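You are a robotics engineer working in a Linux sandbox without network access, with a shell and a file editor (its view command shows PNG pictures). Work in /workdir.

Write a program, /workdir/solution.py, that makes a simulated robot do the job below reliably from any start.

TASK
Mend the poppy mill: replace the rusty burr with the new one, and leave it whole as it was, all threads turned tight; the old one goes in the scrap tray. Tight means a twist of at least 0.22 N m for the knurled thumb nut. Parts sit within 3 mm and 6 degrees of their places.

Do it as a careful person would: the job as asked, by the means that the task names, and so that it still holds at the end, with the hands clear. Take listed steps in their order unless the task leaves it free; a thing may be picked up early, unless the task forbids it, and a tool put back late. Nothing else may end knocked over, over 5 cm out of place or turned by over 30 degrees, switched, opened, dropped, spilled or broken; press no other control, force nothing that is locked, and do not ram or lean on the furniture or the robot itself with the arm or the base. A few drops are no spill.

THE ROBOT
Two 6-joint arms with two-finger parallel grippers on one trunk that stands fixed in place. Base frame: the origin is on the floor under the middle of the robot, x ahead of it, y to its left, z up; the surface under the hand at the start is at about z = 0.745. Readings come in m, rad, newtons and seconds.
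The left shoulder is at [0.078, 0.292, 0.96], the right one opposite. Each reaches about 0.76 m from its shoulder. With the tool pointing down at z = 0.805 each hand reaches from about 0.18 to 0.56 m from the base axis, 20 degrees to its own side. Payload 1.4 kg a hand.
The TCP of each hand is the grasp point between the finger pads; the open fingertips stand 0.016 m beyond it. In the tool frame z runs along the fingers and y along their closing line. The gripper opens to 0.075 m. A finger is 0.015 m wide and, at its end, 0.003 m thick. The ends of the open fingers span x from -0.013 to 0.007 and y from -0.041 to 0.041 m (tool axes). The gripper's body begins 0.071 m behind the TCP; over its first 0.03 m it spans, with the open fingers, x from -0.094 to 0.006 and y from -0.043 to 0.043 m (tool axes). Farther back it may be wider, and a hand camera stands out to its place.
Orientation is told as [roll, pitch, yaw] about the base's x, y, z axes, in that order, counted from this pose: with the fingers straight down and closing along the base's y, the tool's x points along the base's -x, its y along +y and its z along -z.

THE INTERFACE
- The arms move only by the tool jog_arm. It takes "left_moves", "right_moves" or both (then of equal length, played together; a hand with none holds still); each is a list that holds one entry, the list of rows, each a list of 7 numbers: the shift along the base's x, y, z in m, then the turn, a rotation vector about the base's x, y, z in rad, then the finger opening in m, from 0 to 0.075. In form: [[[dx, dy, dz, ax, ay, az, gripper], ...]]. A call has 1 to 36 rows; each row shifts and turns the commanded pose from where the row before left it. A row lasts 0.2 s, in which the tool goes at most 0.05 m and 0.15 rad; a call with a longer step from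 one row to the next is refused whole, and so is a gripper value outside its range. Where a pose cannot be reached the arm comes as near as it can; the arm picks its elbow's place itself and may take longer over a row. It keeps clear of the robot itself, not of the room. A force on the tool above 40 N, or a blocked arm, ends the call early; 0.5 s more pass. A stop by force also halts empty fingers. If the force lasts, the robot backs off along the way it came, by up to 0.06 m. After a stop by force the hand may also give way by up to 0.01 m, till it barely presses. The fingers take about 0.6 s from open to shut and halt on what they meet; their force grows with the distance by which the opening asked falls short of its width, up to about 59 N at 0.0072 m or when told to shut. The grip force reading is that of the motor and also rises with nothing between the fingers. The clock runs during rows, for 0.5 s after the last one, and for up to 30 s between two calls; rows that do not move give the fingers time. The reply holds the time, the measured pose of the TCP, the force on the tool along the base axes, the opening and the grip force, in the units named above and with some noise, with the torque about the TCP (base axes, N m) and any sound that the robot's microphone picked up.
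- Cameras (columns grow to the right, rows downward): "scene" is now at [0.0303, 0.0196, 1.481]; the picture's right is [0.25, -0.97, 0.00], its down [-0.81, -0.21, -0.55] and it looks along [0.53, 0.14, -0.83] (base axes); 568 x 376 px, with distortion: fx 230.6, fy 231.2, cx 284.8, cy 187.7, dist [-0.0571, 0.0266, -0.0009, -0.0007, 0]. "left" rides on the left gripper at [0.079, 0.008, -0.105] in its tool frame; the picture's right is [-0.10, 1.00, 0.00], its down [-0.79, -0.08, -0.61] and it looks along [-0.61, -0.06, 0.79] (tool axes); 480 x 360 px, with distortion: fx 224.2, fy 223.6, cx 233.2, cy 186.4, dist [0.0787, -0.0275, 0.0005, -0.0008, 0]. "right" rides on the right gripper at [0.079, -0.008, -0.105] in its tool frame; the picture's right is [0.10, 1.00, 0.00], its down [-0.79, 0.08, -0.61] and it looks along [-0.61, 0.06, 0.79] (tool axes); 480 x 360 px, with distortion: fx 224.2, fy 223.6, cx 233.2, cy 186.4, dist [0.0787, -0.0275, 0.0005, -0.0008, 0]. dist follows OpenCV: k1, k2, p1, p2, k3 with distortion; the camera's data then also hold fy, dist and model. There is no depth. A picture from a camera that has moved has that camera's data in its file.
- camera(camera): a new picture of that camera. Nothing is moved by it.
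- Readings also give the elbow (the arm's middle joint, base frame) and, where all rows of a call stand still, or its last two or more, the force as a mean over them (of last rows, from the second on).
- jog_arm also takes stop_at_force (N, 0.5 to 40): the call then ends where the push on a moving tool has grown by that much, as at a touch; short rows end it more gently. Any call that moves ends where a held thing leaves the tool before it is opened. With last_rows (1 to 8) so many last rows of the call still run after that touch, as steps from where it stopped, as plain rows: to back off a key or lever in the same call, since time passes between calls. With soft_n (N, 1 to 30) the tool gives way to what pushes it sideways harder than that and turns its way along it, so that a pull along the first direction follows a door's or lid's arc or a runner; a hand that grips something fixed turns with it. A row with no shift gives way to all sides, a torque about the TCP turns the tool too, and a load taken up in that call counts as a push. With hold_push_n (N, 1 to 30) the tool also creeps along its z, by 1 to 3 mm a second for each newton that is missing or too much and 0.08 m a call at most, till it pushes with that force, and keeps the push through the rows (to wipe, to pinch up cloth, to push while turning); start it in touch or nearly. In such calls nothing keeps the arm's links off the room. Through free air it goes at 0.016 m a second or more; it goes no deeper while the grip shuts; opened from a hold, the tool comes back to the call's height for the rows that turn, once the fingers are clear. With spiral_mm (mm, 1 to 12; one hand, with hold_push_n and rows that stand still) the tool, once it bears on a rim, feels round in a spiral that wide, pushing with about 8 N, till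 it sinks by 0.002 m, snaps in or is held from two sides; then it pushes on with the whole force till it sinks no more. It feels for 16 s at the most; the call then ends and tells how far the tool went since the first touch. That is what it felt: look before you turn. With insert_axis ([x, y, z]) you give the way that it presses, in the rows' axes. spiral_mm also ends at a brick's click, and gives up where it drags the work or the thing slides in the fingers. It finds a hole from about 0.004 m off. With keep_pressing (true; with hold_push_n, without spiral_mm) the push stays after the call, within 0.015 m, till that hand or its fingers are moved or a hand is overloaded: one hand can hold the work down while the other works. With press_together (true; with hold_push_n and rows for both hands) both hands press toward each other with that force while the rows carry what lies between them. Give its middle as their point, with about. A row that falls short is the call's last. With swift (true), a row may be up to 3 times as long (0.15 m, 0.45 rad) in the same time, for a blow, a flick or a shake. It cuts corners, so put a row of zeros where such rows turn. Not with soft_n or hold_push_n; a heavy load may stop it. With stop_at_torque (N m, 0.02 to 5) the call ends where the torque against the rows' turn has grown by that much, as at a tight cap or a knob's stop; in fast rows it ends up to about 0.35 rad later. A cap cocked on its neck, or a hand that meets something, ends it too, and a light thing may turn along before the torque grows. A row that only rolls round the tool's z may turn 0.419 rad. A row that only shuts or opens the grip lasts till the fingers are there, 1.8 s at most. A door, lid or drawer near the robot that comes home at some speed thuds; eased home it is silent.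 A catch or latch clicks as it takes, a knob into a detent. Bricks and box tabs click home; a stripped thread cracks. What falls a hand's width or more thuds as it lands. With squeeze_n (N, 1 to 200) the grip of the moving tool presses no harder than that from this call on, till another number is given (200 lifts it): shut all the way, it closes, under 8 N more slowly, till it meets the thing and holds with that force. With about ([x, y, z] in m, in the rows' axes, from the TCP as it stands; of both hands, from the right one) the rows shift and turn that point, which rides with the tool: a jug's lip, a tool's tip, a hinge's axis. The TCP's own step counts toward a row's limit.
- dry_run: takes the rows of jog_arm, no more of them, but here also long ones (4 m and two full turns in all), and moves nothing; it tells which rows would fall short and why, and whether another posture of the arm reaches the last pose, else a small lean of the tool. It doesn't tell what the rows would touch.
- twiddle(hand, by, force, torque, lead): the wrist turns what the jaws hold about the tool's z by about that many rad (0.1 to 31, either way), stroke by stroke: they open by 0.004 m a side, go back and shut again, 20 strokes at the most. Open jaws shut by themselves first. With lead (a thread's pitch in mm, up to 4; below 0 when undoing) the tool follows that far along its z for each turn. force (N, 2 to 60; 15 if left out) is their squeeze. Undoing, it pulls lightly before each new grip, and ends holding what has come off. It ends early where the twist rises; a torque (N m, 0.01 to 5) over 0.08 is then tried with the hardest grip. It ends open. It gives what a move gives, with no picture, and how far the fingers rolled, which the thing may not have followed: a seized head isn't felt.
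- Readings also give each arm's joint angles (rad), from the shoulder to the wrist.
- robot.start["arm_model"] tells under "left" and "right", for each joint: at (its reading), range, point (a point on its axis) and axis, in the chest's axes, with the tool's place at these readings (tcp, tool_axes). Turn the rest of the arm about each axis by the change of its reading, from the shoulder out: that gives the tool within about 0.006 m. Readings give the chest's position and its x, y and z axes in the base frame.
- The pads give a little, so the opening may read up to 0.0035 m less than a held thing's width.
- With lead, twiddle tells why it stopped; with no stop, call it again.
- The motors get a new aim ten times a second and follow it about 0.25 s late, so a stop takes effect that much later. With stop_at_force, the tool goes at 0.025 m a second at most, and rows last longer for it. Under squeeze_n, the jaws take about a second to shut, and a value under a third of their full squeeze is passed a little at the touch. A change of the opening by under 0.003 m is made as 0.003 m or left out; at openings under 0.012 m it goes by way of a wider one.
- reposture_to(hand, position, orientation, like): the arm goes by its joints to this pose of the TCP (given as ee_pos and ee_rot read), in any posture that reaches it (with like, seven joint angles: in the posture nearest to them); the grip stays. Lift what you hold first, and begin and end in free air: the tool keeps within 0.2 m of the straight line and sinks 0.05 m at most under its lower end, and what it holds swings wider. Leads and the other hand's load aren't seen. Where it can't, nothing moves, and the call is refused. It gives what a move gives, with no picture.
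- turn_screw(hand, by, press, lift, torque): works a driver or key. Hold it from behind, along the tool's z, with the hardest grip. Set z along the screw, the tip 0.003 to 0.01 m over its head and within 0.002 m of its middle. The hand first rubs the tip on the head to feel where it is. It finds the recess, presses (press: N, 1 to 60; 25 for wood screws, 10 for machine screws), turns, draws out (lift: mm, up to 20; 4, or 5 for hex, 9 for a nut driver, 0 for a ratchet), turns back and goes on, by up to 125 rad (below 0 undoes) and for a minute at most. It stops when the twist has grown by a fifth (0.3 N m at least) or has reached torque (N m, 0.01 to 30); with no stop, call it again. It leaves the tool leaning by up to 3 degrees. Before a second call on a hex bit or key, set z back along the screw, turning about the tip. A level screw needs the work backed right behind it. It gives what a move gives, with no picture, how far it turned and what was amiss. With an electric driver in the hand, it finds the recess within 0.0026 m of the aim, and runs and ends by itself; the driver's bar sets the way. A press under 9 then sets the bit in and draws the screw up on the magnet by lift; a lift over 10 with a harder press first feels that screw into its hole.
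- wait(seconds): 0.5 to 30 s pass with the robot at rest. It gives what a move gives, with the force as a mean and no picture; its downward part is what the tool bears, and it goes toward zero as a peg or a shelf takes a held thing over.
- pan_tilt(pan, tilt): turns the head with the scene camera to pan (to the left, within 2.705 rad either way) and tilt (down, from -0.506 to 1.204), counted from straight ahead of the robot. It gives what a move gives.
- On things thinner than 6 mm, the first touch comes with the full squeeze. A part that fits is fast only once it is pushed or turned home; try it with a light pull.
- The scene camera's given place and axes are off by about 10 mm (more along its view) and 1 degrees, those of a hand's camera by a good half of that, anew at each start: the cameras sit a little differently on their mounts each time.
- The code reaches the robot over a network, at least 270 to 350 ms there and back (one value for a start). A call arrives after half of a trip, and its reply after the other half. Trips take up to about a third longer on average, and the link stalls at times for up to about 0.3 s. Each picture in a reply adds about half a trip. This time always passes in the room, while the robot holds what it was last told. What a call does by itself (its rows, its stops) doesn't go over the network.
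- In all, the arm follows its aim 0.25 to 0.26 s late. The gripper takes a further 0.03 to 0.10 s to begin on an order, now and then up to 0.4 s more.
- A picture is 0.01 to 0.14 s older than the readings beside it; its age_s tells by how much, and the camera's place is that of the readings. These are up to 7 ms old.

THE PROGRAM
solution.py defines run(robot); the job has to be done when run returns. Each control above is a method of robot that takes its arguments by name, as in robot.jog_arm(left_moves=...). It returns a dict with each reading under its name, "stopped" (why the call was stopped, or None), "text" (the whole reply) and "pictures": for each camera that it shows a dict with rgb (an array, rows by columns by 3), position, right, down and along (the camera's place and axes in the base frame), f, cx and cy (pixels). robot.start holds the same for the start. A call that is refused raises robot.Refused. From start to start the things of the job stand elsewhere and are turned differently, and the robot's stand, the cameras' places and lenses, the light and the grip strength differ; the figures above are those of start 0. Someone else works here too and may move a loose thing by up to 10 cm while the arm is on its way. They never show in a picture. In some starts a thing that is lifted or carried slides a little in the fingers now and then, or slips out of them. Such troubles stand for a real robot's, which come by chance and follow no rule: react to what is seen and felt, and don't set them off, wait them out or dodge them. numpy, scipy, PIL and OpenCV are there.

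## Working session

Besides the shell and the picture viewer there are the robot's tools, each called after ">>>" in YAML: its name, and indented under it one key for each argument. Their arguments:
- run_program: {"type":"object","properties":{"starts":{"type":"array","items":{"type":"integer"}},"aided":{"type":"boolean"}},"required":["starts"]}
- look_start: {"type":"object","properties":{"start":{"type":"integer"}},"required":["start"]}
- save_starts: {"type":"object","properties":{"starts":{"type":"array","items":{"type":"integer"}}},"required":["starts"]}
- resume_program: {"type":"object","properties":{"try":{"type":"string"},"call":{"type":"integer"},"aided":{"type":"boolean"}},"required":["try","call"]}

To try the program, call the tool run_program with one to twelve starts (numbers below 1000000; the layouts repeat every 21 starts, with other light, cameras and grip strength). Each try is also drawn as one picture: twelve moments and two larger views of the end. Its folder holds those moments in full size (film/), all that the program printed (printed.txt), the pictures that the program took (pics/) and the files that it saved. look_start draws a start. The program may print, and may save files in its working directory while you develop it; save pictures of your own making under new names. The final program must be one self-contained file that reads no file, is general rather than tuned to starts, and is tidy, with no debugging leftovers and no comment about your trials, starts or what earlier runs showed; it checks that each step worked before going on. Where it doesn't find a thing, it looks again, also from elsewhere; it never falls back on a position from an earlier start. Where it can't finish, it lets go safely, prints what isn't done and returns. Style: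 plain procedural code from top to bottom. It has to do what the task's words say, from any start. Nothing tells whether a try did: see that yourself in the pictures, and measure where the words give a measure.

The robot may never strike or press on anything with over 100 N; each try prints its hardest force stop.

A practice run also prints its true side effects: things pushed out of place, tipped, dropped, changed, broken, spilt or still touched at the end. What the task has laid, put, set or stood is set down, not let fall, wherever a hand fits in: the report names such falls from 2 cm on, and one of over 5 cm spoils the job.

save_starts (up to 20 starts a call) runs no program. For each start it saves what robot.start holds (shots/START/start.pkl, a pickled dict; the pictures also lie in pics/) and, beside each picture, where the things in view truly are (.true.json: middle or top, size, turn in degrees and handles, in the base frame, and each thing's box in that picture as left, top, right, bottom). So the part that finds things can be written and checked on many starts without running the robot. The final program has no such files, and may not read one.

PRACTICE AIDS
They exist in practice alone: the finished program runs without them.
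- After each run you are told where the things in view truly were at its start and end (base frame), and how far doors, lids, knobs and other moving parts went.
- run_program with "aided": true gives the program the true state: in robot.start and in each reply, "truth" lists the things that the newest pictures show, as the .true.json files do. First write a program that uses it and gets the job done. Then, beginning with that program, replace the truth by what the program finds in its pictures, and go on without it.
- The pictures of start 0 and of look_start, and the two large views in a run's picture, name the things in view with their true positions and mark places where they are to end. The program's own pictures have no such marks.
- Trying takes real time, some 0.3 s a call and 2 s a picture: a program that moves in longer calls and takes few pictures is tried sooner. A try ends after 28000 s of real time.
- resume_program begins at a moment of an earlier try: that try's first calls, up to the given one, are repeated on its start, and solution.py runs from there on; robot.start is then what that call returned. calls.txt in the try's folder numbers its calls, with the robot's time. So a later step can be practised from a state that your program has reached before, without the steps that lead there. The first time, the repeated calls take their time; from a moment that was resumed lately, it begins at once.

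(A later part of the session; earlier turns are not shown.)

```bash
cd /workdir && sed -n 366,468p src/d_steps.py
```

```text
    """Get the rusty burr into the right hand. Where that cannot reach it, the left one brings it nearer."""
    left, right, burr = world.left, world.right, world.old
    for _ in range(2):
        rest(left)
        calibrate(right, burr, 0.09, [(0, 10), (-30, 25)])
        gaze(right, world.tray.p, 0, 20 * DEG, 0.12)
        find_on_table(right, world.tray)
        if pick_up(right, burr, lambda: attitudes(right, burr, burr.p, ahead(right, burr.p, [tray_lean()]))):
            sight_held(right, look(right))
            return
        rest(right)
        if pick_up(left, burr, lambda: any_attitude(left, burr)):
            set_down(left, *first(handover_spots(), "hand over the rusty burr"))
    raise Trouble("the right hand cannot reach the rusty burr")


def scrap_rusty_burr():
    arm, burr, tray = world.right, world.old, world.tray
    if not in_tray(burr):
        take_over_rusty_burr()
        for _ in range(4):
            aimed_at, yaw = tray.p, tray_attitude([held_lean(arm)], 0.0)[0]
            travel(arm, *held_pose(arm, tray.p + 0.045 * UP, yaw))
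            find_on_table(arm, tray)
            if norm(tray.p - aimed_at) < 0.015:
                break
        go_exactly(arm, *held_pose(arm, tray.p + 0.016 * UP, yaw), 1.5 * MM, step=0.02)
        set_down(arm, tray.p + TRAY_FLOOR * UP, yaw)
    if not in_tray(burr):
        raise Trouble("the rusty burr is not in the scrap tray")
    burr.place = "tray"
    rest(arm)


# ---------------------------------------------------------------- building the mill up

def keyed_yaw(part):
    """The yaw that a part has to have on the mill, and the turn after which it looks the same."""
    if part is world.new:
        return yaw_of(world.foot.R), np.pi
    if part is world.runner:
        return world.crank_yaw, np.pi
    if part is world.hopper:
        return yaw_of(world.runner.R), 2 * np.pi
    return None


def fetch(part, yaw, lean):
    """Pick a part up so that it suits the mill with the hand in the given attitude. Where it
    cannot be taken like that as it lies, first lay it somewhere better."""
    arm, key = world.left, keyed_yaw(part)

    def suitable():
        choices = sideways(arm, part.p, [lean])
        if key:
            choices = [(yaw + yaw_of(part.R) - key[0] + extra + slack * DEG, lean)
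                       for slack in (0, 5, -5) for extra in np.arange(0, 6, key[1])]
            choices.sort(key=lambda choice: wrap(choice[0] - bearing(arm, part.p)) < 0)
        return attitudes(arm, part, part.p, choices if part.p[0] < 0.46 else [])

    def better_spots():
        for spot in free_spots(part, part.p):
            for next_yaw, _ in attitudes(arm, part, spot, sideways(arm, spot, [lean])[:2]):
                choices = ahead(arm, spot, [held_lean(arm)])
                if key:
                    lay = next_yaw - yaw + key[0] - yaw_of(part.R) + yaw_of(arm.R)
                    choices = [(lay + extra, held_lean(arm)) for extra in np.arange(0, 6, key[1])]
                for lay_yaw, _ in attitudes(arm, part, spot, choices):
                    yield spot, lay_yaw

    for _ in range(3):
        if pick_up(arm, part, suitable):
            return
        if not pick_up(arm, part, lambda: any_attitude(arm, part)):
            break
        view = look(arm)
        if sight_held(arm, view) and part is world.new:
            measure_held_yaw(view)
        set_down(arm, *first(better_spots(), f"lay the {part.name} within reach"))
    raise Trouble(f"the {part.name} is out of reach")


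def measure_held_yaw(view):
    arm = world.left
    if measure_yaw(view, arm.part, 15 * DEG):
        arm.hold_R = arm.R.T @ arm.part.R


def thread_on(part, yaw):
    """Get the held part over the tip of the axle: look at both, then feel round the best guess."""
    arm, foot = world.left, world.foot
    radius = part.bands[:, 2].max()
    offsets = [(radius + 0.014) * heading(yaw)] + [(radius + 0.025) * heading(yaw + side * np.pi / 2) for side in (1, -1)]
    poses = [held_pose(arm, foot.p + offset + (AXLE_TOP + 0.009) * UP, yaw) for offset in offsets + [np.zeros(3)]]
    travel(arm, *first((pose for pose in poses if joints_for(arm, *pose)[1] > 0.01), "reach the axle"))
    view = check_mill(arm)
    if part is world.new:
        measure_yaw(masked(view, [part, altered(mill_shape(), bands=mill_shape().bands[-1:])]), foot, 15 * DEG)
    if part in (world.new, world.runner):
        measure_held_yaw(view)
    above = (AXLE_TOP + 0.006) * UP
    go(arm, *held_pose(arm, foot.p + above + 0.002 * UP, yaw), step=0.02)
    for offset in np.r_[np.zeros((2, 3)), circle(6) * 1.7 * MM, circle(10) * 3.2 * MM]:
```

```bash
cd /workdir && cat src/a_base.py
```

```text
"""Mends the poppy mill.

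The left hand takes the mill apart, parks the parts on the table and builds it up again with the
new burr. The right hand takes the rusty burr to the scrap tray.

The arms are soft and their readings are off, so every picture of the mill also corrects a model
of the arm that took it. Heights are counted from the table top, and the place of a hand is its
grip point, just behind the finger tips.
"""
from types import SimpleNamespace

import cv2
import numpy as np
from numpy.linalg import inv, norm, solve
from scipy.spatial.transform import Rotation

MM = 0.001
DEG = np.pi / 180
UP = np.array([0.0, 0.0, 1.0])
TABLE = 0.745

# The arms. The joints give like springs, and friction keeps them short of their aim.
JOINTS = [0, 1, 3, 4, 5, 6]
SHOULDER, ELBOW = np.eye(6)[1:3]
STIFFNESS = np.array([80.0, 80.0, 80.0, 10.0, 10.0, 10.0])
FRICTION = np.array([0.008, 0.021, 0.019, 0.014, 0.011, 0.009])
LAG = np.array([0.0, 0.0, 0.0, 0.09, 0.09, 0.09])
LEAST_MOVE = np.array([0.0015, 0.003, 0.004, 0.003, 0.003, 0.003])
LOAD_SAG = np.array([0.0, 0.003, 0.003, 0.008, 0.008, 0.0])
ELBOW_RANGE = 0.6, 2.6
STAND_FRONT = 0.156
STAND_TOP = 0.135
SHOULDER_FRONT = 0.075
SHOULDER_RADIUS = 0.05

# Errors of an arm's readings: joint zeros, sag under the reach and under the hand's own weight,
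# place of the base, seat of the hand, and a remainder that holds only near one posture.
USUAL_ERRORS = np.r_[np.zeros(6), 0, 0.07, 0, 0.08, 0.04, 0, 0, 0.05, 0.06, 0.03, 0, 0, np.zeros(15)]
ERROR_SPREAD = np.r_[[0.035] * 6, [0.04] * 12, 0.015, 0.015, 0.005, [0.001] * 3, [0.008] * 3,
                     [0.0007] * 3, [0.004] * 3]
REMAINDER = slice(27, 33)

# The hand, in tool axes from the grip point. A finger's outline is given from its pad.
DOWN = np.diag([-1.0, 1.0, -1.0])
GRIP_POINT = np.array([0.0, 0.0, 10.0]) * MM
HAND_MASS = np.array([-40.0, 0.0, -120.0]) * MM
WIDE_OPEN = 0.075
LOWEST_GRIP = 0.0105
LEAN_FORTH, LEAN_BACK = 44 * DEG, -37 * DEG
FINGER = np.array([[-55.9, 2.4, -52.1], [-34.5, 1.0, -27.4], [-15.2, 0.1, -4.0], [-4.8, 0.0, 6.0], [6.0, 0.0, 6.0],
                   [6.0, 2.6, 6.0], [7.3, 6.5, -22.0], [7.8, 15.5, -45.0], [8.1, 20.6, -58.0]]) * MM
FINGER_ROOT = np.array([[9.0, 27.0, -70.0], [9.0, 27.0, -85.0], [-75.0, 3.0, -76.0]]) * MM
RAIL = np.array([[9.0, -70.0, -68.0], [9.0, 70.0, -68.0], [9.0, 70.0, -110.0], [9.0, -70.0, -110.0]]) * MM
BODY = np.r_[np.mgrid[-100:12:7j, -75:75:9j, -66:-65].reshape(3, -1).T,
             np.mgrid[54:104:3j, -28:28:3j, -140:-90:3j].reshape(3, -1).T] * MM

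# The mill.
AXLE_TOP = 0.152
AXLE_RADIUS = 0.004
PIN = 0.006
PITCH = 0.00125
FREE_TURNS = 6.0
NUT_GRIP = 0.0105
TWIST = 0.43
BOARD_FLOOR = 0.006
TRAY_FLOOR = 0.004
RUST_ON_RED = np.float32([3, -2, 0])
GLARE = np.float32([0, -3, 0])

world = SimpleNamespace()


class Trouble(Exception):
    """A step did not work."""


# ---------------------------------------------------------------- geometry

def turn(vector):
    return cv2.Rodrigues(np.asarray(vector, float))[0]


def turn_of(R):
    return Rotation.from_matrix(R).as_rotvec()


def axes_of(vectors):
    u, _, v = np.linalg.svd(np.array(vectors, float).T)
    return u @ v


def wrap(angle, period=2 * np.pi):
    return (angle + period / 2) % period - period / 2


def attitude(yaw, lean):
    """Tool axes. With a positive lean the fingers point forward, away from the hand's camera."""
    return turn(yaw * UP) @ turn([0, -lean, 0]) @ DOWN


def yaw_of(R):
    return np.arctan2(-R[0, 1], R[1, 1])


def heading(yaw):
    return np.array([np.cos(yaw), np.sin(yaw), 0.0])


def circle(count, power=2):
    """Points round a unit circle, or with a high power round a square with blunt corners."""
    angles = np.arange(count) * 2 * np.pi / count
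    points = np.c_[np.cos(angles), np.sin(angles), np.zeros(count)]
    return points / norm(points, power, axis=1)[:, None]


def subdivide(corners, count):
    """Evenly spread points on each stretch between corners, and the way the line runs at each."""
    steps = np.diff(corners, axis=0)
    shares = (np.arange(count)[:, None] + 0.5) / count
    return (corners[:-1, None] + shares * steps[:, None]).reshape(-1, 3), np.repeat(steps, count, axis=0)


def both_fingers(points, opening):
    points = points + [0, opening / 2, 0]
    return np.r_[points, points * [1, -1, 1]]


# ---------------------------------------------------------------- the things of the job

def make_thing(name, bands, hue, seat=0, grip=0, width=0, bore=None, marks=None, extras=(), power=2, weight=0, tilts=()):
    """Sizes in mm, weight in N. A band is a cone (low radius, low z, high radius, high z) and an extra is one
    that stands out along the thing's x. The bore is a radius and the z of its mouth. The hue weighs log
    colours to tell the table from the thing. Fallen over, it can rest at the tilts, in degrees."""
    return SimpleNamespace(name=name, bands=np.array(bands) * MM, hue=np.array(hue, np.float32), seat=seat * MM,
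                           grip=grip * MM, width=width * MM, bore=bore and np.array(bore) * MM, marks=marks, power=power,
                           extras=[(np.array([x, 0, 0]) * MM, np.array(band) * MM) for x, band in extras],
                           weight=weight, tilts=np.array(tilts) * DEG, p=None, R=np.eye(3), doubt=0.0, place="table",
                           holder=None)


def rings(centres, radius, z):
    """Small level circles along a thing's x, as points and tangents."""
    unit = circle(12)
    points = np.concatenate([unit * radius + [x, 0, z] for x in centres]) * MM
    return points, np.tile(np.cross(UP, unit), (len(centres), 1))


def crank_marks():
    sides = [subdivide(np.array([[18.0, y, 45.0], [56.0, y, 45.0]]) * MM, 10) for y in (-7.0, 7.0)]
    return tuple(np.concatenate(column) for column in zip(*sides, rings([70], 11.5, 78), rings([70], 12, 58)))


def make_things():
    crank = [(x, (9, 40, 9, 46)) for x in (22, 34, 46, 58)] + [(70, (13, 44, 13, 80))]
    burr = dict(bands=[(27, 0, 27, 12)], seat=42, grip=11.5, width=54, bore=(4.5, 12), marks=rings([-16, 16], 2.7, 12),
                weight=2.6)
    world.foot = make_thing("mill", [(67.3, 7.2, 67.9, 29.2)], (3, -3, 0),
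                            marks=rings([-16, 16], 2, 49))
    world.old = make_thing("rusty burr", hue=(-3, 4, 0), **burr)
    world.new = make_thing("new burr", hue=(0, 0, -3), **burr)
    world.runner = make_thing("runner", [(27, 0, 27, 14)], (3, 0, -1.5), 54, 14, 54, (4.5, 14), rings([-16, 16], 2, 20),
                              weight=3.0)
    world.hopper = make_thing("hopper", [(24, 0, 24, 8), (24, 8, 29.1, 36.3), (15.5, 36.3, 15.5, 48)], (1, -3, 4),
                              68, 25, 57, (4.4, 46.4), crank_marks(), extras=crank, weight=5.0, tilts=[34])
    world.collar = make_thing("collar", [(12, 0, 12, 12)], (0, 0, -4), 116, 12, 24, (5, 12), weight=0.3, tilts=[90])
    world.nut = make_thing("nut", [(17.8, 4, 17.8, 14)], (0, -2, 3), 128, 12, 35, (4, 14), weight=0.8, tilts=[90])
    world.cap = make_thing("cap", [(8.8, 0, 8.4, 15.5)], (2, 0, 0), 143, 12.5, 18, tilts=[85, 125])
    world.tray = make_thing("scrap tray", [(55.5, 4, 55, 21.5)], (-2, 2, 0), power=12)
    world.stack = [world.old, world.runner, world.hopper, world.collar, world.nut, world.cap]
    world.things = [world.foot, world.tray, world.new] + world.stack
    for part in world.stack:
        part.place = "mill"
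    world.crank_yaw = None
    world.board = None
    world.cap_fast = True


def mill_shape():
    """The foot with the parts that are on it and what shows of the axle, as one thing."""
    bands = list(world.foot.bands) + [np.array([18, 29.2, 18, 42]) * MM]
    extras = []
    for part in world.stack:
        lift = np.array([0, part.p[2], 0, part.p[2]])
        bands += list(part.bands + lift)
        extras += [(part.R @ middle, band + lift) for middle, band in part.extras if world.crank_yaw is not None]
    if bands[-1][3] < AXLE_TOP:
        bands.append([AXLE_RADIUS, bands[-1][3], AXLE_RADIUS, AXLE_TOP - 0.4 * MM])
    return SimpleNamespace(bands=np.array(bands), extras=extras, p=world.foot.p, R=np.eye(3), bore=None, power=2)


def move_mill(p):
    world.foot.p = np.array([p[0], p[1], 0.0])
    for part in world.stack:
        part.p = world.foot.p + (part.seat if part.p is None else part.p[2]) * UP


def loose_seat(part):
    """The height at which a part rests when it is only laid on the mill."""
    return part.seat + FREE_TURNS * PITCH * (part is world.nut)


def in_tray(thing):
    return thing is world.old and np.abs((thing.p - world.tray.p) @ world.tray.R)[:2].max() < 0.027


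def cones(thing):
    """The middle of each cone of a thing in its own axes, with the cone's band."""
    return [(np.zeros(3), band) for band in thing.bands] + thing.extras


def cone_points(middle, band, power=2):
    unit = circle(24, power)
    return middle + np.r_[unit * band[0] + band[1] * UP, unit * band[2] + band[3] * UP]


def resting(part, spot, yaw, tilt):
    """The pose of a part that lies on the table with its top tilted toward a yaw."""
    R = turn(yaw * UP) @ turn([0, tilt, 0])
    points = cone_points(np.zeros(3), part.bands[0]) @ R.T
    return np.r_[(spot - points.mean(0))[:2], -points[:, 2].min() if tilt else 0.0], R


def is_upright(part):
    return part.R[2, 2] > 0.95


def grip_of(part):
    """Where the fingers take a part as it lies on the table."""
    p = part.p + part.grip * part.R[:, 2]
    return np.r_[p[:2], max(p[2], LOWEST_GRIP)]


# ---------------------------------------------------------------- model of an arm

def make_arm(start, name, side):
    model = start["arm_model"][name]
    origin = np.array(start["chest position"]) - TABLE * UP
    axis = np.array(model["axis"])[JOINTS]
    low, high = np.array(model["range"])[JOINTS].T
    low[2], high[2] = ELBOW_RANGE
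    return SimpleNamespace(name=name, side=side, at=np.array(model["at"])[JOINTS], low=low, high=high,
                           point=np.array(model["point"])[JOINTS] + origin, axis=axis / norm(axis, axis=1)[:, None],
                           tcp=np.array(model["tcp"]) + origin, tool=axes_of(model["tool_axes"]),
                           errors=USUAL_ERRORS.copy(), doubt=np.diag(ERROR_SPREAD ** 2),
                           friction=FRICTION.copy(), bias=np.zeros(6), opening=WIDE_OPEN,
                           part=None, load=0.0, checked_at=None)


def forward(arm, q):
    """Pose and Jacobian of the TCP as the robot reckons them."""
    R, shift, axes, points = np.eye(3), np.zeros(3), [], []
    for axis, point, angle in zip(arm.axis, arm.point, q - arm.at):
        axes.append(R @ axis)
        points.append(R @ point + shift)
        R = R @ turn(axis * angle)
        shift = points[-1] - R @ point
    p = R @ arm.tcp + shift
    return p, R @ arm.tool, np.c_[np.cross(axes, p - np.array(points)), axes].T


def sag_loads(arm, q):
    _, R, J = forward(arm, q)
    return -J[2], J[3:].T @ np.cross(UP, R @ HAND_MASS)


def true_pose(arm, q):
    """Pose and Jacobian of the grip point, with the arm's known errors taken out."""
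    errors = arm.errors
    reach, wrist = sag_loads(arm, q)
    p, R, J = forward(arm, q + errors[0:6] + (errors[6:12] + LOAD_SAG * arm.load) * reach + errors[12:18] * wrist)
    lever = R @ (GRIP_POINT + errors[21:24])
    J[:3] += np.cross(J[3:].T, lever).T
    return p + lever + errors[18:21] + errors[27:30], turn(errors[30:33]) @ R @ turn(errors[24:27]), J


def error_slopes(arm):
    """How the hand's shift and turn depend on each of the arm's errors."""
    _, R, J = true_pose(arm, arm.q)
    reach, wrist = sag_loads(arm, arm.q)
    return np.c_[J, J * reach, J * wrist, np.eye(6, 3), np.kron(np.eye(2), R), np.eye(6)]


def bearing(arm, p):
    return np.arctan2(p[1] - arm.point[0, 1], p[0] - arm.point[0, 0])


def joints_for(arm, p, R, q=None):
    """Joint readings that truly give a pose, and the angle by which they stay within their ranges."""
    if q is None:
        out = bearing(arm, p)
        q = np.array([-arm.side * out, 0.6, 1.6, 1.0, 1.57, arm.side * wrap(yaw_of(R) - out)])
    for _ in range(20):
        p_now, R_now, J = true_pose(arm, q)
        miss = np.r_[p - p_now, turn_of(R @ R_now.T)]
        if np.abs(miss).max() < 5e-5:
            return q, min((q - arm.low).min(), (arm.high - q).min())
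        step = solve(J.T @ J + 1e-5 * np.eye(6), J.T @ miss)
        q = q + step * min(1.0, 0.4 / np.abs(step).max())
    return q, -1.0


def set_joints(arm, q):
    arm.q = q
    arm.p, arm.R, _ = true_pose(arm, q)
    if arm.part:
        arm.part.p, arm.part.R = arm.p + arm.R @ arm.hold_p, arm.R @ arm.hold_R


def read(reply):
    """Take over the readings. The tool's pose is read more finely than the joints, so both count."""
    weights = np.repeat([10.0, 1.0], 3)
    for arm in (world.left, world.right):
        q = np.array(reply[arm.name + "_joint angles"])[JOINTS]
        p, R, J = forward(arm, q)
        R_read = Rotation.from_euler("xyz", reply[arm.name + "_ee_rot"]).as_matrix() @ DOWN
        miss = np.r_[reply[arm.name + "_ee_pos"] - TABLE * UP - p, turn_of(R_read @ R.T)] * weights
        J = J * weights[:, None]
        set_joints(arm, q + solve(J.T @ J + np.eye(6), J.T @ miss))
        arm.width = reply[arm.name + "_width"]
    heard = str(reply.get("heard"))
    world.cap_fast = "snap" in heard or (world.cap_fast and "pop" not in heard)


# ---------------------------------------------------------------- motion

def send(arm, commands, **options):
    """Play joint commands, one a row."""
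    commands = np.clip(commands, arm.low - 0.15 * ELBOW + 0.01, arm.high + 0.05 * ELBOW - 0.01)
    p, R, _ = forward(arm, arm.command)
    rows = []
    for q in commands:
        p_next, R_next, _ = forward(arm, q)
        step = np.r_[p_next - p, turn_of(R_next @ R.T)].round(7)
        count = int(max(norm(step[:3]) / 0.049, norm(step[3:]) / 0.148) / (3 if options.get("swift") else 1)) + 1
        rows += [(step / count).tolist() + [float(arm.opening)]] * count
        p, R = p_next, R_next
    arm.command = commands[-1]
    for begin in range(0, len(rows), 36):
        reply = world.robot.jog_arm(**{arm.name + "_moves": [rows[begin:begin + 36]]}, **options)
        read(reply)
        stopped = reply["stopped"] or "out of reach" in reply["text"]
        if stopped:
            world.body_margin += 0.008 * ("robot's body" in reply["text"])
            read(world.robot.wait(seconds=1.0))
            arm.command = arm.q
            break
    if arm.part and arm.width < arm.part.width - 0.006:
        part, arm.part, arm.load = arm.part, None, 0.0
        part.place = "lost"
        raise Trouble(f"the {part.name} slipped out of the fingers")
    if stopped:
        raise Trouble(f"the {arm.name} arm was stopped")


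def aim_for(arm, q, push=0.0):
    """The aim that holds the arm in a posture while it bears its load and pushes down with a force."""
    weight = arm.part.weight if arm.part else 0.0
    return q + arm.bias + (weight - push) * forward(arm, q)[2][2] / STIFFNESS


def drive(arm, path, push=0.0, free=True, **options):
    """Follow a joint path, each joint led by its friction, and end by pushing down with a force.
    Moves through free air also teach how much lead each joint needs. Gives the way each joint last went."""
    start = anchor = arm.q
    padded = np.vstack([start, path, path[-1]])
    way, commands = np.zeros(6), []
    for behind, q, ahead in zip(padded, path, padded[2:]):
        moved = np.abs(q - anchor) > LEAST_MOVE
        way, anchor = np.where(moved, np.sign(q - anchor), way), np.where(moved, q, anchor)
        commands.append(aim_for(arm, q) + arm.friction * way + LAG * (ahead - behind) / 0.4)
    commands.append(aim_for(arm, path[-1], push) + arm.friction * way)
    arm.load = arm.part.weight if arm.part and push <= 0 else 0.0
    send(arm, commands, **options)
    if free and not push:
        short = np.clip(path[-1] - arm.q, -0.01, 0.01) * (np.abs(arm.q - start) > 0.02)
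        arm.bias = arm.bias + 0.3 * short
        arm.friction = np.clip(arm.friction + 0.2 * short * way, 0.5 * FRICTION, 2 * FRICTION)
    return way


def creep(arm, change, last_way):
    """Move joints by small amounts. One that goes on the way it last went needs no new lead."""
    way = np.sign(change)
    fresh = aim_for(arm, arm.q) + change + 0.7 * arm.friction * way
    send(arm, [np.where(way * last_way > 0, arm.command + 0.9 * change, fresh)])
    return way


def rock(arm, push):
    """Work a held part along the axle: rock the wrist while pushing."""
    angles = np.arange(12) * np.pi / 4
    sway = np.c_[np.zeros((12, 3)), np.cos(angles), np.sin(angles), np.sin(1.5 * angles)]
    send(arm, aim_for(arm, arm.q, push) + sway * (arm.friction + 0.025))


def settle(arm):
    """After a stop the robot's aim is only roughly known. Shaken ever less, the joints come to rest on it."""
    sway = np.repeat(np.r_[np.linspace(2.5, 0.7, 8) * (-1) ** np.arange(8), 0], 2)
    send(arm, arm.command + sway[:, None] * FRICTION)
    arm.command, arm.bias = arm.q, np.zeros(6)


def press(arm, push):
    """Push down, with the arm eased each time to where the held part leads it, till it sinks no more."""
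    for _ in range(6):
        height = arm.p[2]
        drive(arm, [arm.q], push=push)
        if arm.p[2] > height - MM:
            return


def pace(arm, path, step, swing=0.25):
    """Spread a joint path over rows of at most that step and swing, with a soft start and end."""
    poses = [forward(arm, q) for q in path]
    lengths = np.cumsum([0] + [max(norm(b[0] - a[0]) / step, norm(turn_of(b[1] @ a[1].T)) / swing, 1e-9)
                               for a, b in zip(poses, poses[1:])])
    count = int(1.5 * lengths[-1]) + 1
    times = np.arange(1, count + 1) / count
    reached = (times - np.sin(2 * np.pi * times) / (4 * np.pi)) * lengths[-1]
    return [np.array([np.interp(length, lengths, column) for column in np.transpose(path)]) for length in reached]


def line(arm, p, R):
    """Joint path that takes the hand straight to a pose."""
    swing = turn_of(R @ arm.R.T)
    count = int(max(norm(p - arm.p) / 0.02, norm(swing) / 0.1)) + 1
    path = [arm.q]
    for share in np.arange(1, count + 1) / count:
        q, room = joints_for(arm, arm.p + share * (p - arm.p), turn(share * swing) @ arm.R, path[-1])
        if room < -0.05:
            raise Trouble(f"the {arm.name} hand cannot reach")
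        path.append(q)
    return path


def column(arm, q, top):
    """Joint path straight up from a posture to a height, or as far as the arm reaches."""
    p, R, _ = true_pose(arm, q)
    path = [q]
    while p[2] < top - MM:
        p = p + min(0.008, top - p[2]) * UP
        q, room = joints_for(arm, p, R, q)
        if room < 0.015:
            break
        path.append(q)
    return path


def go(arm, p, R, step=0.04, **options):
    return drive(arm, pace(arm, line(arm, p, R), step, 0.13), **options)


def travel(arm, p, R):
    """Go up, across above everything on the table, and down to a pose. An empty hand opens wide."""
    arm.opening = 0.0 if arm.part else WIDE_OPEN
    goal, room = joints_for(arm, p, R)
    if room < 0:
        raise Trouble(f"the {arm.name} hand cannot reach")
    top = AXLE_TOP + 0.028 + (arm.part.grip if arm.part else 0.012)
    rise, sink = column(arm, arm.q, top), column(arm, goal, top)[::-1]
    legs = [leg for leg in (rise, np.linspace(rise[-1], sink[0], 12), sink) if len(leg) > 1]
    drive(arm, [q for leg in legs for q in pace(arm, leg, 0.06)], swift=True)


def nudge(arm, p, tolerance, leeway=1.2 * MM):
    """Close in on a point with the wrist while friction holds the other joints. The shoulder helps
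    where the height is off by more than the leeway."""
    way, R = np.zeros(6), arm.R
    for _ in range(6):
        miss = p - arm.p
        level = abs(miss[2]) < leeway
        if (level and norm(miss[:2]) < tolerance) or norm(turn_of(arm.R @ R.T)) > 2.5 * DEG:
            return
        J = true_pose(arm, arm.q)[2][:3]
        change = np.zeros(6)
        if level:
            change[3:5] = solve(J[:2, 3:5], miss[:2])
        else:
            change[[1, 3, 4]] = solve(J[:, [1, 3, 4]], miss)
        way = creep(arm, change * (np.abs(change) * norm(J, axis=0) > 0.6 * tolerance), way)


def dip(arm, depth, push=0.0):
    """Lower or raise the hand by the shoulder alone, which keeps it closest to its spot."""
    change = -depth / true_pose(arm, arm.q)[2][2, 1] * SHOULDER
    drive(arm, pace(arm, [arm.q, arm.q + change], 0.004), push=push, free=False)


def go_exactly(arm, p, R, tolerance, step=0.04):
    way = go(arm, p, R, step)
    for _ in range(3):
        if norm(p - arm.p) < 0.004 and norm(turn_of(R @ arm.R.T)) < 0.02:
            break
        change = joints_for(arm, p, R, arm.q)[0] - arm.q
        way = creep(arm, change * (np.abs(change) > LEAST_MOVE), way)
    nudge(arm, p, tolerance)


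def reach_down(arm, p, R, overshoot):
    """Line the hand up a little above a point, with the finger tips clear of the table, and sink to it.
    A hand that sinks past it by more than the overshoot is raised again. Tells whether the way was free."""
    arc = true_pose(arm, joints_for(arm, p, R, arm.q)[0])[2][:3, 1]
    go_exactly(arm, p + 0.005 * arc / arc[2], R, 1.5 * MM, step=0.02)
    way = np.zeros(6)
    for number in range(6):
        if number > 1 and arm.p[2] > p[2] + 0.006:
            return False
        if not -overshoot < arm.p[2] - p[2] < MM:
            way = creep(arm, (p[2] - arm.p[2]) / arc[2] * SHOULDER, way)
    return True


def set_fingers(arm, opening):
    """Work the fingers, with the arm relaxed where it stands."""
    arm.opening = min(opening, WIDE_OPEN)
    send(arm, [arm.q + arm.bias])
```

```bash
cd /workdir && cat src/b_vision.py
```

```text
# ---------------------------------------------------------------- pictures

def make_view(picture):
    rgb = picture["rgb"].astype(np.float32)
    return SimpleNamespace(rgb=rgb, logs=np.log(rgb + 12), mask=np.zeros(rgb.shape[:2], np.uint8),
                           focus=np.array([picture["f"], picture.get("fy", picture["f"])]),
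                           centre=np.array([picture["cx"], picture["cy"]]), dist=picture.get("dist", np.zeros(5)),
                           p=picture["position"] - TABLE * UP,
                           R=axes_of([picture["right"], picture["down"], picture["along"]]))


def pixels(view, points):
    local = (points - view.p) @ view.R
    x, y = np.moveaxis(local[..., :2] / np.maximum(local[..., 2:], MM), -1, 0)
    k1, k2, p1, p2, k3 = view.dist
    r2 = np.minimum(x * x + y * y, 2.2)
    scale = 1 + r2 * (k1 + r2 * (k2 + r2 * k3))
    bent = np.stack([x * scale + 2 * p1 * x * y + p2 * (r2 + 2 * x * x),
                     y * scale + p1 * (r2 + 2 * y * y) + 2 * p2 * x * y], -1)
    return bent * view.focus + view.centre


def sample(image, uv):
    flat = uv.reshape(len(uv), -1, 2).astype(np.float32)
    values = cv2.remap(image, flat, None, cv2.INTER_LINEAR, borderMode=cv2.BORDER_REPLICATE)
    return values.reshape(uv.shape[:-1] + image.shape[2:])


def covered_by(mask, uv):
    """The mask's value at these pixels; all outside the picture counts as fully covered."""
    u, v = np.moveaxis(np.round(uv).astype(int), -1, 0)
    height, width = mask.shape
    inside = (u > 2) & (v > 2) & (u < width - 3) & (v < height - 3)
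    return np.where(inside, mask[v * inside, u * inside], 255)


def paint(mask, view, points, value=255, convex=True):
    if ((points - view.p) @ view.R[:, 2]).min() > 0.002:
        corners = np.round(np.clip(pixels(view, points), -3000, 3000)).astype(np.int32)
        corners = cv2.convexHull(corners) if convex else corners
        cv2.fillPoly(mask, [corners], value)
        cv2.polylines(mask, [corners], True, value, 5)


def altered(original, **changes):
    return SimpleNamespace(**{**vars(original), **changes})


def best_of(results):
    return max(results, key=lambda result: result[0])


def masked(view, things):
    """The view with these things blanked out."""
    result = altered(view, mask=view.mask.copy())
    for thing in things:
        for middle, band in cones(thing):
            paint(result.mask, view, thing.p + cone_points(middle, band, thing.power) @ thing.R.T)
    return result


def only(view, thing):
    """The view with all known things but one blanked out."""
    return masked(view, [mill_shape() if other is world.foot else other for other in world.things
                         if other is not thing and other.place in ("table", "hand")
                         and not (other is world.tray and in_tray(thing))])


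def look_from_head():
    return make_view(world.robot.camera(camera="scene")["pictures"]["scene"])


def place_view(arm, view):
    view.p, view.R = arm.p + arm.R @ arm.camera_p, arm.R @ arm.camera_R


def look(arm):
    """A picture of the hand's camera with the hand blanked out. The wrist may have crept on since
    the last reading; the camera's stated axes tell by how much."""
    view = make_view(world.robot.camera(camera=arm.name)["pictures"][arm.name])
    _, R, J = forward(arm, arm.q)
    set_joints(arm, arm.q + np.r_[0, 0, 0, solve(J[3:, 3:], turn_of(view.R @ arm.stated_camera_R.T @ R.T))])
    place_view(arm, view)
    finger = subdivide(np.r_[FINGER, FINGER_ROOT, FINGER[:1]], 8)[0]
    for shape in np.split(both_fingers(finger, arm.width), 2) + [subdivide(np.r_[RAIL, RAIL[:1]], 12)[0]]:
        paint(view.mask, view, arm.p + shape @ arm.R.T, convex=False)
    return view


# ---------------------------------------------------------------- fitting outlines

def trace(view, points, tangents, outward, pivot):
    """Edge points in a picture: pixel, outward normal, and how the pixel moves with a shift of the
    points and a turn about the pivot."""
    uv = pixels(view, points)
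    moves = np.stack([pixels(view, points + 1e-5 * axis) - uv for axis in np.eye(3)], -1) / 1e-5
    along = np.einsum("nij,nj->ni", moves, tangents)
    normal = along[:, ::-1] * [1, -1] / (norm(along, axis=1)[:, None] + 1e-12)
    normal *= np.where(np.einsum("ni,nij,nj->n", normal, moves, outward) < 0, -1, 1)[:, None]
    return SimpleNamespace(points=points, uv=uv, normal=normal, tint=np.zeros((len(uv), 3)),
                           slope=np.concatenate([moves, np.cross((points - pivot)[:, None], moves)], -1))


def select(edges, chosen):
    return SimpleNamespace(**{name: values[chosen] for name, values in vars(edges).items()})


def outline(view, thing, change=np.zeros(6)):
    """The edges of a thing that show in a view, after a change of its pose (shift and turn).
    Each has the number of its band; those within the thing's silhouette are flagged as inner."""
    p, R = thing.p + change[:3], turn(change[3:]) @ thing.R
    eye = (view.p - p) @ R
    open_top = thing.bore is not None and eye[2] > thing.bore[1]
    cover, pieces = np.zeros_like(view.mask), []
    for level, (r0, z0, r1, z1) in enumerate(thing.bands):
        unit = circle(int(np.clip(r1 / (0.55 * MM), 36, 96)), thing.power)
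        low, high, tangent = unit * r0 + z0 * UP, unit * r1 + z1 * UP, np.roll(unit, -1, 0) - np.roll(unit, 1, 0)
        paint(cover, view, p + np.r_[low, high] @ R.T, level)
        facing = (np.cross(tangent, high - low) * (eye - low)).sum(1)
        near = facing > 0
        walls = np.flatnonzero(near != np.roll(near, 1))
        walls -= np.abs(facing[walls - 1]) < np.abs(facing[walls])
        low_rim, high_rim = near == (eye[2] > z0), near != (eye[2] > z1)
        if level == 0 or r0 > thing.bands[level - 1, 2] + MM or z0 > thing.bands[level - 1, 3] + MM:
            pieces.append((low[low_rim], tangent[low_rim], level, False))
        pieces.append((high[high_rim], tangent[high_rim], level, False))
        pieces += [(*subdivide(np.array([low[i], high[i]]), int((z1 - z0) / (3 * MM))), level, False) for i in walls]
        if open_top and not (thing.bands[level + 1:, 0] > r1 - MM).any():
            pieces.append((high[near], tangent[near], level, True))
    for middle, band in thing.extras:
        paint(cover, view, p + cone_points(middle, band) @ R.T, int(np.searchsorted(thing.bands[:, 3], band[1])))
    if open_top:
        pieces.append((circle(12) * thing.bore[0] + thing.bore[1] * UP, np.cross(UP, circle(12)), level, True))
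    points, tangents = (np.concatenate([piece[i] for piece in pieces]) for i in (0, 1))
    edges = trace(view, p + points @ R.T, tangents @ R.T, (points - thing.bands[0, 1::2].mean() * UP) @ R.T, p)
    edges.level, edges.inner = (np.concatenate([[piece[i]] * len(piece[0]) for piece in pieces]) for i in (2, 3))
    edges.inner = edges.inner > 0
    edges.shown = covered_by(np.maximum(cover, view.mask), edges.uv) <= edges.level
    return edges


def edge_strength(steps, tint):
    """A step in colour counts along the edge's tint, or by its size where the edge has none."""
    return np.where(tint.any(-1), np.maximum((steps * tint).sum(-1), 0), norm(steps, axis=-1))


def find_edges(view, edges, window):
    """How far along its normal the best edge lies from each point, and how strong that edge is."""
    offsets = np.arange(-window - 1.5, window + 1.6, 0.5)
    beside = np.array([-1.0, 0.0, 1.0])[:, None] * (edges.normal[:, ::-1] * [-1, 1])[:, None, None]
    across = offsets[:, None, None] * edges.normal[:, None, None]
    profile = sample(view.rgb, edges.uv[:, None, None] + across + beside).mean(2)
    strength, offsets = edge_strength(profile[:, 4:] - profile[:, :-4], edges.tint[:, None]), offsets[3:-3]
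    before, here, after = strength[:, :-2], strength[:, 1:-1], strength[:, 2:]
    score = ((here >= before) & (here > after)) * here * np.exp(-0.5 * (offsets / window) ** 2)
    best = np.arange(len(score)), score.argmax(1)
    bend = np.minimum(before[best] - 2 * here[best] + after[best], -1e-6)
    return offsets[best[1]] + 0.25 * (before[best] - after[best]) / bend, here[best] * (score[best] > 0)


def refine(view, edges_at, doubt, change, windows):
    """Draw edges onto those of the picture. Gives the change of pose, the doubt left in it, and
    the share of the edges that the picture bears out."""
    doubt_left, share = doubt, 0.0
    for window in windows:
        edges = edges_at(change)
        if len(edges.uv) < 8:
            return change, doubt, 0.0
        offset, strength = find_edges(view, edges, window)
        slope = np.einsum("ni,nij->nj", edges.normal, edges.slope)
        found = strength > np.where(edges.tint.any(1), 8, 14)
        offset = np.where(found, offset, 0) + slope @ change
        for _ in range(4):
            miss = offset - slope @ change
            weights = found / (1 + (4 * miss / window) ** 2) / 0.5 ** 2
            doubt_left = inv(inv(doubt) + slope.T @ (weights[:, None] * slope))
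            change = doubt_left @ slope.T @ (weights * offset)
        share = np.mean(found & (np.abs(offset - slope @ change) < 1))
    return change, doubt_left, share


def scatter(view, edges, doubt):
    """The change of pose, among many within the doubt, that puts most points on edges."""
    random = np.random.default_rng(0)
    root, best = np.linalg.cholesky(doubt), np.zeros(6)
    for spread, gap in ((1.3, 2.0), (0.5, 1.5), (0.2, 1.0)) if len(edges.uv) else ():
        trials = best + spread * np.r_[np.zeros((1, 6)), random.normal(size=(700, 6))]
        uv = edges.uv + np.einsum("nij,tj->tni", edges.slope, trials @ root.T)
        steps = sample(view.rgb, uv + gap * edges.normal) - sample(view.rgb, uv - gap * edges.normal)
        score = np.tanh(edge_strength(steps, edges.tint) / 60).mean(1) - 0.003 * (trials ** 2).sum(1)
        best = trials[score.argmax()]
    return root @ best


def fit(view, thing, doubt):
    """Fit a thing whose pose is nearly known. Gives the share of edges seen, with place and axes."""
    def edges_at(change):
        edges = outline(view, thing, change)
        return select(edges, edges.shown)

    change, _, share = refine(view, edges_at, doubt, scatter(view, edges_at(np.zeros(6)), doubt), (3, 2, 2))
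    return share, thing.p + change[:3], turn(change[3:]) @ thing.R


def sweep(view, thing, reach):
    """Slide a thing's silhouette over the table, within a reach in x and y.
    Gives the best score, which is at most 1, with its place and axes."""
    pixel = norm(thing.p - view.p) / view.focus[0]
    gap = max(1.5, 0.14 * thing.bands[:, 2].max() / pixel)
    xs, ys = (np.linspace(-r, r, 2 * int(r / (0.7 * gap * pixel)) + 3) for r in np.ones(2) * reach)
    tone = cv2.GaussianBlur(view.logs @ thing.hue, (0, 0), gap / 3)
    best = -1.0, thing.p, thing.R
    for yaw in np.arange(0, 90, 90 if thing.power == 2 else 10) * DEG:
        edges = outline(view, thing, np.r_[0, 0, 0, yaw * UP])
        edges = select(edges, ~edges.inner & (edges.level < 2))
        for x in xs:
            shifts = np.c_[np.full(len(ys), x), ys, np.zeros(len(ys))]
            uv = pixels(view, edges.points + shifts[:, None])
            contrast = sample(tone, uv + gap * edges.normal) - sample(tone, uv - gap * edges.normal)
            shown = covered_by(view.mask, uv) == 0
            score = (np.tanh(np.maximum(contrast, -0.3)) * shown).sum(1) / np.maximum(shown.sum(1), 0.55 * len(edges.uv))
            if score.max() > best[0]:
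                best = score.max(), thing.p + shifts[score.argmax()], turn(yaw * UP) @ thing.R
    return best


def measure_yaw(view, thing, span):
    """Turn a thing about its axis, by up to the span, to where its marks lie on edges.
    Gives how well they stand out there, or 0 if they do not."""
    points, tangents = thing.marks
    angles = np.arange(-np.pi, np.pi, DEG)
    scores = []
    for angle in angles:
        R = thing.R @ turn(angle * UP)
        edges = trace(view, thing.p + points @ R.T, tangents @ R.T, points, thing.p)
        steps = sample(view.rgb, edges.uv + edges.normal) - sample(view.rgb, edges.uv - edges.normal)
        shown = covered_by(view.mask, edges.uv) == 0
        scores.append((np.tanh(norm(steps, axis=1) / 70) * shown).sum() / max(shown.sum(), 0.5 * len(shown)))
    scores = np.array(scores) - np.median(scores)
    best = np.where(np.abs(angles) <= span, scores, -1).argmax()
    if scores[best] < 0.12:
        return 0.0
    around = np.arange(-6, 7)
    weights = np.maximum(scores[(best + around) % len(scores)] - 0.6 * scores[best], 0)
    thing.R = thing.R @ turn((angles[best] + np.average(around, weights=weights) * DEG) * UP)
    return scores[best]


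# ---------------------------------------------------------------- what the pictures tell

def calibrate_camera(arm):
    """Find how the hand's camera truly sits by the outline of the open fingers."""
    view = look(arm)
    view.p, view.R = arm.camera_p, arm.camera_R
    points, tangents = (values[3:] for values in subdivide(FINGER, 6))
    points, tangents = both_fingers(points, arm.width), np.r_[tangents, tangents * [1, -1, 1]]

    def edges_at(change):
        moved = view.p + change[:3] + (points - view.p) @ turn(change[3:]).T
        edges = trace(view, moved, tangents, tangents, view.p)
        along = pixels(view, moved + 0.01 * tangents) - edges.uv
        edges.normal = along[:, ::-1] * [1, -1] * np.sign(points[:, 1:2]) / norm(along, axis=1)[:, None]
        edges.tint[:] = 0.58
        return edges

    edges = edges_at(np.zeros(6))
    tone = cv2.GaussianBlur(view.logs.mean(2), (0, 0), 2.0)
    shifts = np.mgrid[-16:17, -10:11, -18:19:2].reshape(3, -1).T * MM @ view.R.T
    uv = pixels(view, points + shifts[:, None])
    score = np.clip(sample(tone, uv + edges.normal) - sample(tone, uv - edges.normal), -0.05, 0.15).mean(1)
    doubt = np.diag(np.repeat([0.01, 0.008], 3) ** 2)
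    change, _, share = refine(view, edges_at, doubt, np.r_[shifts[score.argmax()], 0, 0, 0], (5, 3, 2, 2))
    if share > 0.6:
        back = turn(-change[3:])
        arm.camera_p, arm.camera_R = arm.camera_p - back @ change[:3], back @ arm.camera_R
    return share > 0.6


def forget_remainder(arm):
    """What was learnt of the arm's errors near one posture fades as the arm leaves that posture."""
    fade = np.ones(len(arm.errors))
    fade[REMAINDER] = 0.0 if arm.checked_at is None else np.exp(-norm(arm.q - arm.checked_at) / 0.6)
    arm.errors = arm.errors * fade
    arm.doubt = arm.doubt * np.outer(fade, fade) + np.diag((1 - fade ** 2) * (ERROR_SPREAD * (2.5 if arm.part else 1)) ** 2)
    set_joints(arm, arm.q)


def fit_upright(view, thing, shape, doubt, rough, rough_doubt):
    """Fit a thing from a rough start. The foot and the tray have strong edges within their outline,
    so where the fit is poor it is tried again from one that goes by their hue alone."""
    plain = thing in (world.foot, world.tray)

    def edges_at(change, levels=99):
        edges = outline(view, shape, change)
        edges.tint[edges.level == 0] = plain * thing.hue / norm(thing.hue)
        return select(edges, edges.shown & (edges.level < levels) & ((edges.level != 1) | (not plain)))

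    def fit_from(start, doubt_left, *_):
        return refine(view, edges_at, doubt, start + scatter(view, edges_at(start), 2 * doubt_left), (3, 2, 2))

    fits, rim = [fit_from(rough, rough_doubt)], edges_at(rough, 1)
    if plain and len(rim.uv) and fits[0][2] < 0.9:
        tone = view.logs @ thing.hue
        tone = np.clip(tone - np.median(sample(tone, rim.uv + 12 * rim.normal)), -0.9, 0)
        for image in (view.rgb, tone[..., None] * 30 * thing.hue):
            fits.append(fit_from(*refine(altered(view, rgb=image), lambda change: edges_at(change, 1), doubt, rough, (10, 5, 3))))
    return max(fits, key=lambda result: result[2])


def on_board(view, thing):
    """Whether a thing is seen against the blue of the spares board rather than against wood."""
    edges = outline(view, thing)
    edges = select(edges, edges.shown & ~edges.inner)
    return len(edges.uv) > 0 and np.percentile(sample(view.logs, edges.uv + 4 * edges.normal) @ [1, 0, -1], 30) < -0.03


def sight(arm, view, thing, reach=0.0):
    """Find a thing that stands on the table, where it was or within a reach of that. The fit
    corrects both the thing's place and the arm's errors. Tells whether the thing was seen."""
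    forget_remainder(arm)
    place_view(arm, view)
    clear = only(view, thing)
    slopes = -error_slopes(arm)
    slopes[:3] += np.cross(slopes[3:].T, thing.p - arm.p).T
    arm_doubt = slopes @ arm.doubt @ slopes.T
    span = reach + 3 * np.sqrt(arm_doubt[0, 0] + arm_doubt[1, 1] + thing.doubt ** 2) + 0.004
    hues = [RUST_ON_RED] if in_tray(thing) else [thing.hue] + [GLARE] * (thing is world.nut)
    score, p, R = best_of(sweep(clear, altered(thing, hue=hue), span) for hue in hues)
    if score < (0.35 if norm(p - thing.p) < 0.012 else 0.55):
        return False
    if thing is world.new and on_board(clear, altered(thing, p=p)) != (thing.p[2] > 0):
        thing.p = np.r_[thing.p[:2], BOARD_FLOOR - thing.p[2]]
        _, p, R = sweep(clear, thing, span + 0.01)

    across = np.c_[np.linalg.svd([p - view.p])[2][1:], np.zeros((2, 3))]
    offset, blur = across[:, :3] @ (p - thing.p), (0.1 * thing.bands[0, 0] + 0.7 * MM) ** 2 * np.eye(2)
    own = np.diag(np.square([thing.doubt, thing.doubt, 0.1 * thing.doubt, 0, 0, 5 * DEG * (thing.power > 2)]) + 1e-10)
    if reach and offset @ solve(across @ (arm_doubt + own) @ across.T + blur, offset) > 16:
        own[0, 0] = own[1, 1] = reach ** 2
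    doubt = arm_doubt + own
    gain = doubt @ across.T @ inv(across @ doubt @ across.T + blur)
    shape = mill_shape() if thing is world.foot else altered(thing, R=R)
    change, doubt_left, share = fit_upright(clear, thing, shape, doubt, gain @ offset, doubt - gain @ across @ doubt)
    if share < 0.55 or change @ solve(doubt, change) > 60:
        return False

    gain = arm.doubt @ slopes.T @ inv(doubt)
    arm.errors = arm.errors + gain @ change
    arm.doubt = arm.doubt - gain @ (doubt - doubt_left) @ gain.T
    arm.checked_at = arm.q
    set_joints(arm, arm.q)
    place_view(arm, view)
    moved = own @ solve(doubt, change)
    thing.p, thing.R, thing.doubt = thing.p + moved[:3] * [1, 1, 0], turn(moved[5] * UP) @ R, min(thing.doubt, 3 * MM)
    move_mill(world.foot.p)
    return True


def sight_tipped(view, part, reach):
    """Whether a part is seen fallen over, within a reach of where it was. Which end of a part on its side
    is the top cannot be seen, so that end is taken for it which points more the way the top did."""
    clear = only(view, part)
    doubt = np.diag(np.square([5 * MM, 5 * MM, MM, DEG, DEG, 8 * DEG]))

    def fit_resting(shape, yaw, tilt):
        p, R = resting(part, part.p, yaw, tilt)
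        score, p, _ = sweep(clear, altered(shape, p=p, R=R), reach)
        share, place, R = fit(clear, altered(shape, p=p, R=R), doubt) if score > 0.5 else (0.0, p, R)
        return share, np.r_[place[:2], p[2]], resting(part, p, yaw_of(R), tilt)[1]

    fits = [fit_resting(part, yaw_of(part.R) + extra * DEG, tilt) for tilt in part.tilts
            for extra in range(-170, 180, 20) if abs(extra) <= 90 or abs(np.cos(tilt)) > 0.2]
    share, p, R = best_of(fits)
    if share < max(0.62, fit_resting(altered(part, extras=[]), 0.0, 0.0)[0] + 0.06):
        return False
    part.p, part.R, part.doubt = p, R, 5 * MM
    return True


def shows_bore(view, part):
    """Whether a part's upper face has the dark ring of a bore in it."""
    within, without = (sample(view.logs, pixels(view, part.p + circle(24) * radius + part.bands[-1, 3] * UP)).mean(-1)
                       for radius in (3.3 * MM, 5.6 * MM))
    return np.percentile(within - without, 25) < -0.3


def sight_held(arm, view):
    """Measure how the held part sits between the fingers. A new place is taken only if it explains
    the picture better, a new tilt only if much better. The crank's weight can swing the hopper far
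    round. Tells whether the part was seen."""
    part = arm.part
    closing, axis = arm.R[:, 1], part.R[:, 2]
    axes = np.kron(np.eye(2), np.c_[np.cross(closing, axis), closing, axis])
    roll = 1.5 if part.extras else 0.1

    def fit_within(shift, tilt, swing=0.0):
        spread = np.array([shift * MM, min(shift, 0.6 + roll / 2) * MM, shift * MM / 2, min(tilt, roll) * DEG, tilt * DEG, 0.1 * DEG])
        R = part.R @ turn([0, swing * DEG, 0])
        swung = altered(part, p=part.p + part.bands[:2, 3].max() * (axis - R[:, 2]), R=R)
        return fit(view, swung, axes @ np.diag(spread ** 2) @ axes.T)

    share, p, R = fit_within(2.5, roll)
    if arm.hold_share and fit_within(0.02, 0.02)[0] > max(arm.hold_share - 0.15, share - 0.08):
        return True
    if share < max(0.72 if part.extras else 0.55, arm.hold_share - 0.2):
        others = [fit_within(7.0, 6.0, swing) for swing in ((0, 15, 30, 45, 60) if part.extras else (0,))]
        share, p, R = best_of([(share, p, R)] + [other for other in others if other[0] > share + 0.15])
    if share < max(0.55, arm.hold_share - 0.25):
        return False
    arm.hold_p, arm.hold_R, arm.hold_share = arm.R.T @ (p - arm.p), arm.R.T @ R, share
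    set_joints(arm, arm.q)
    return True
```

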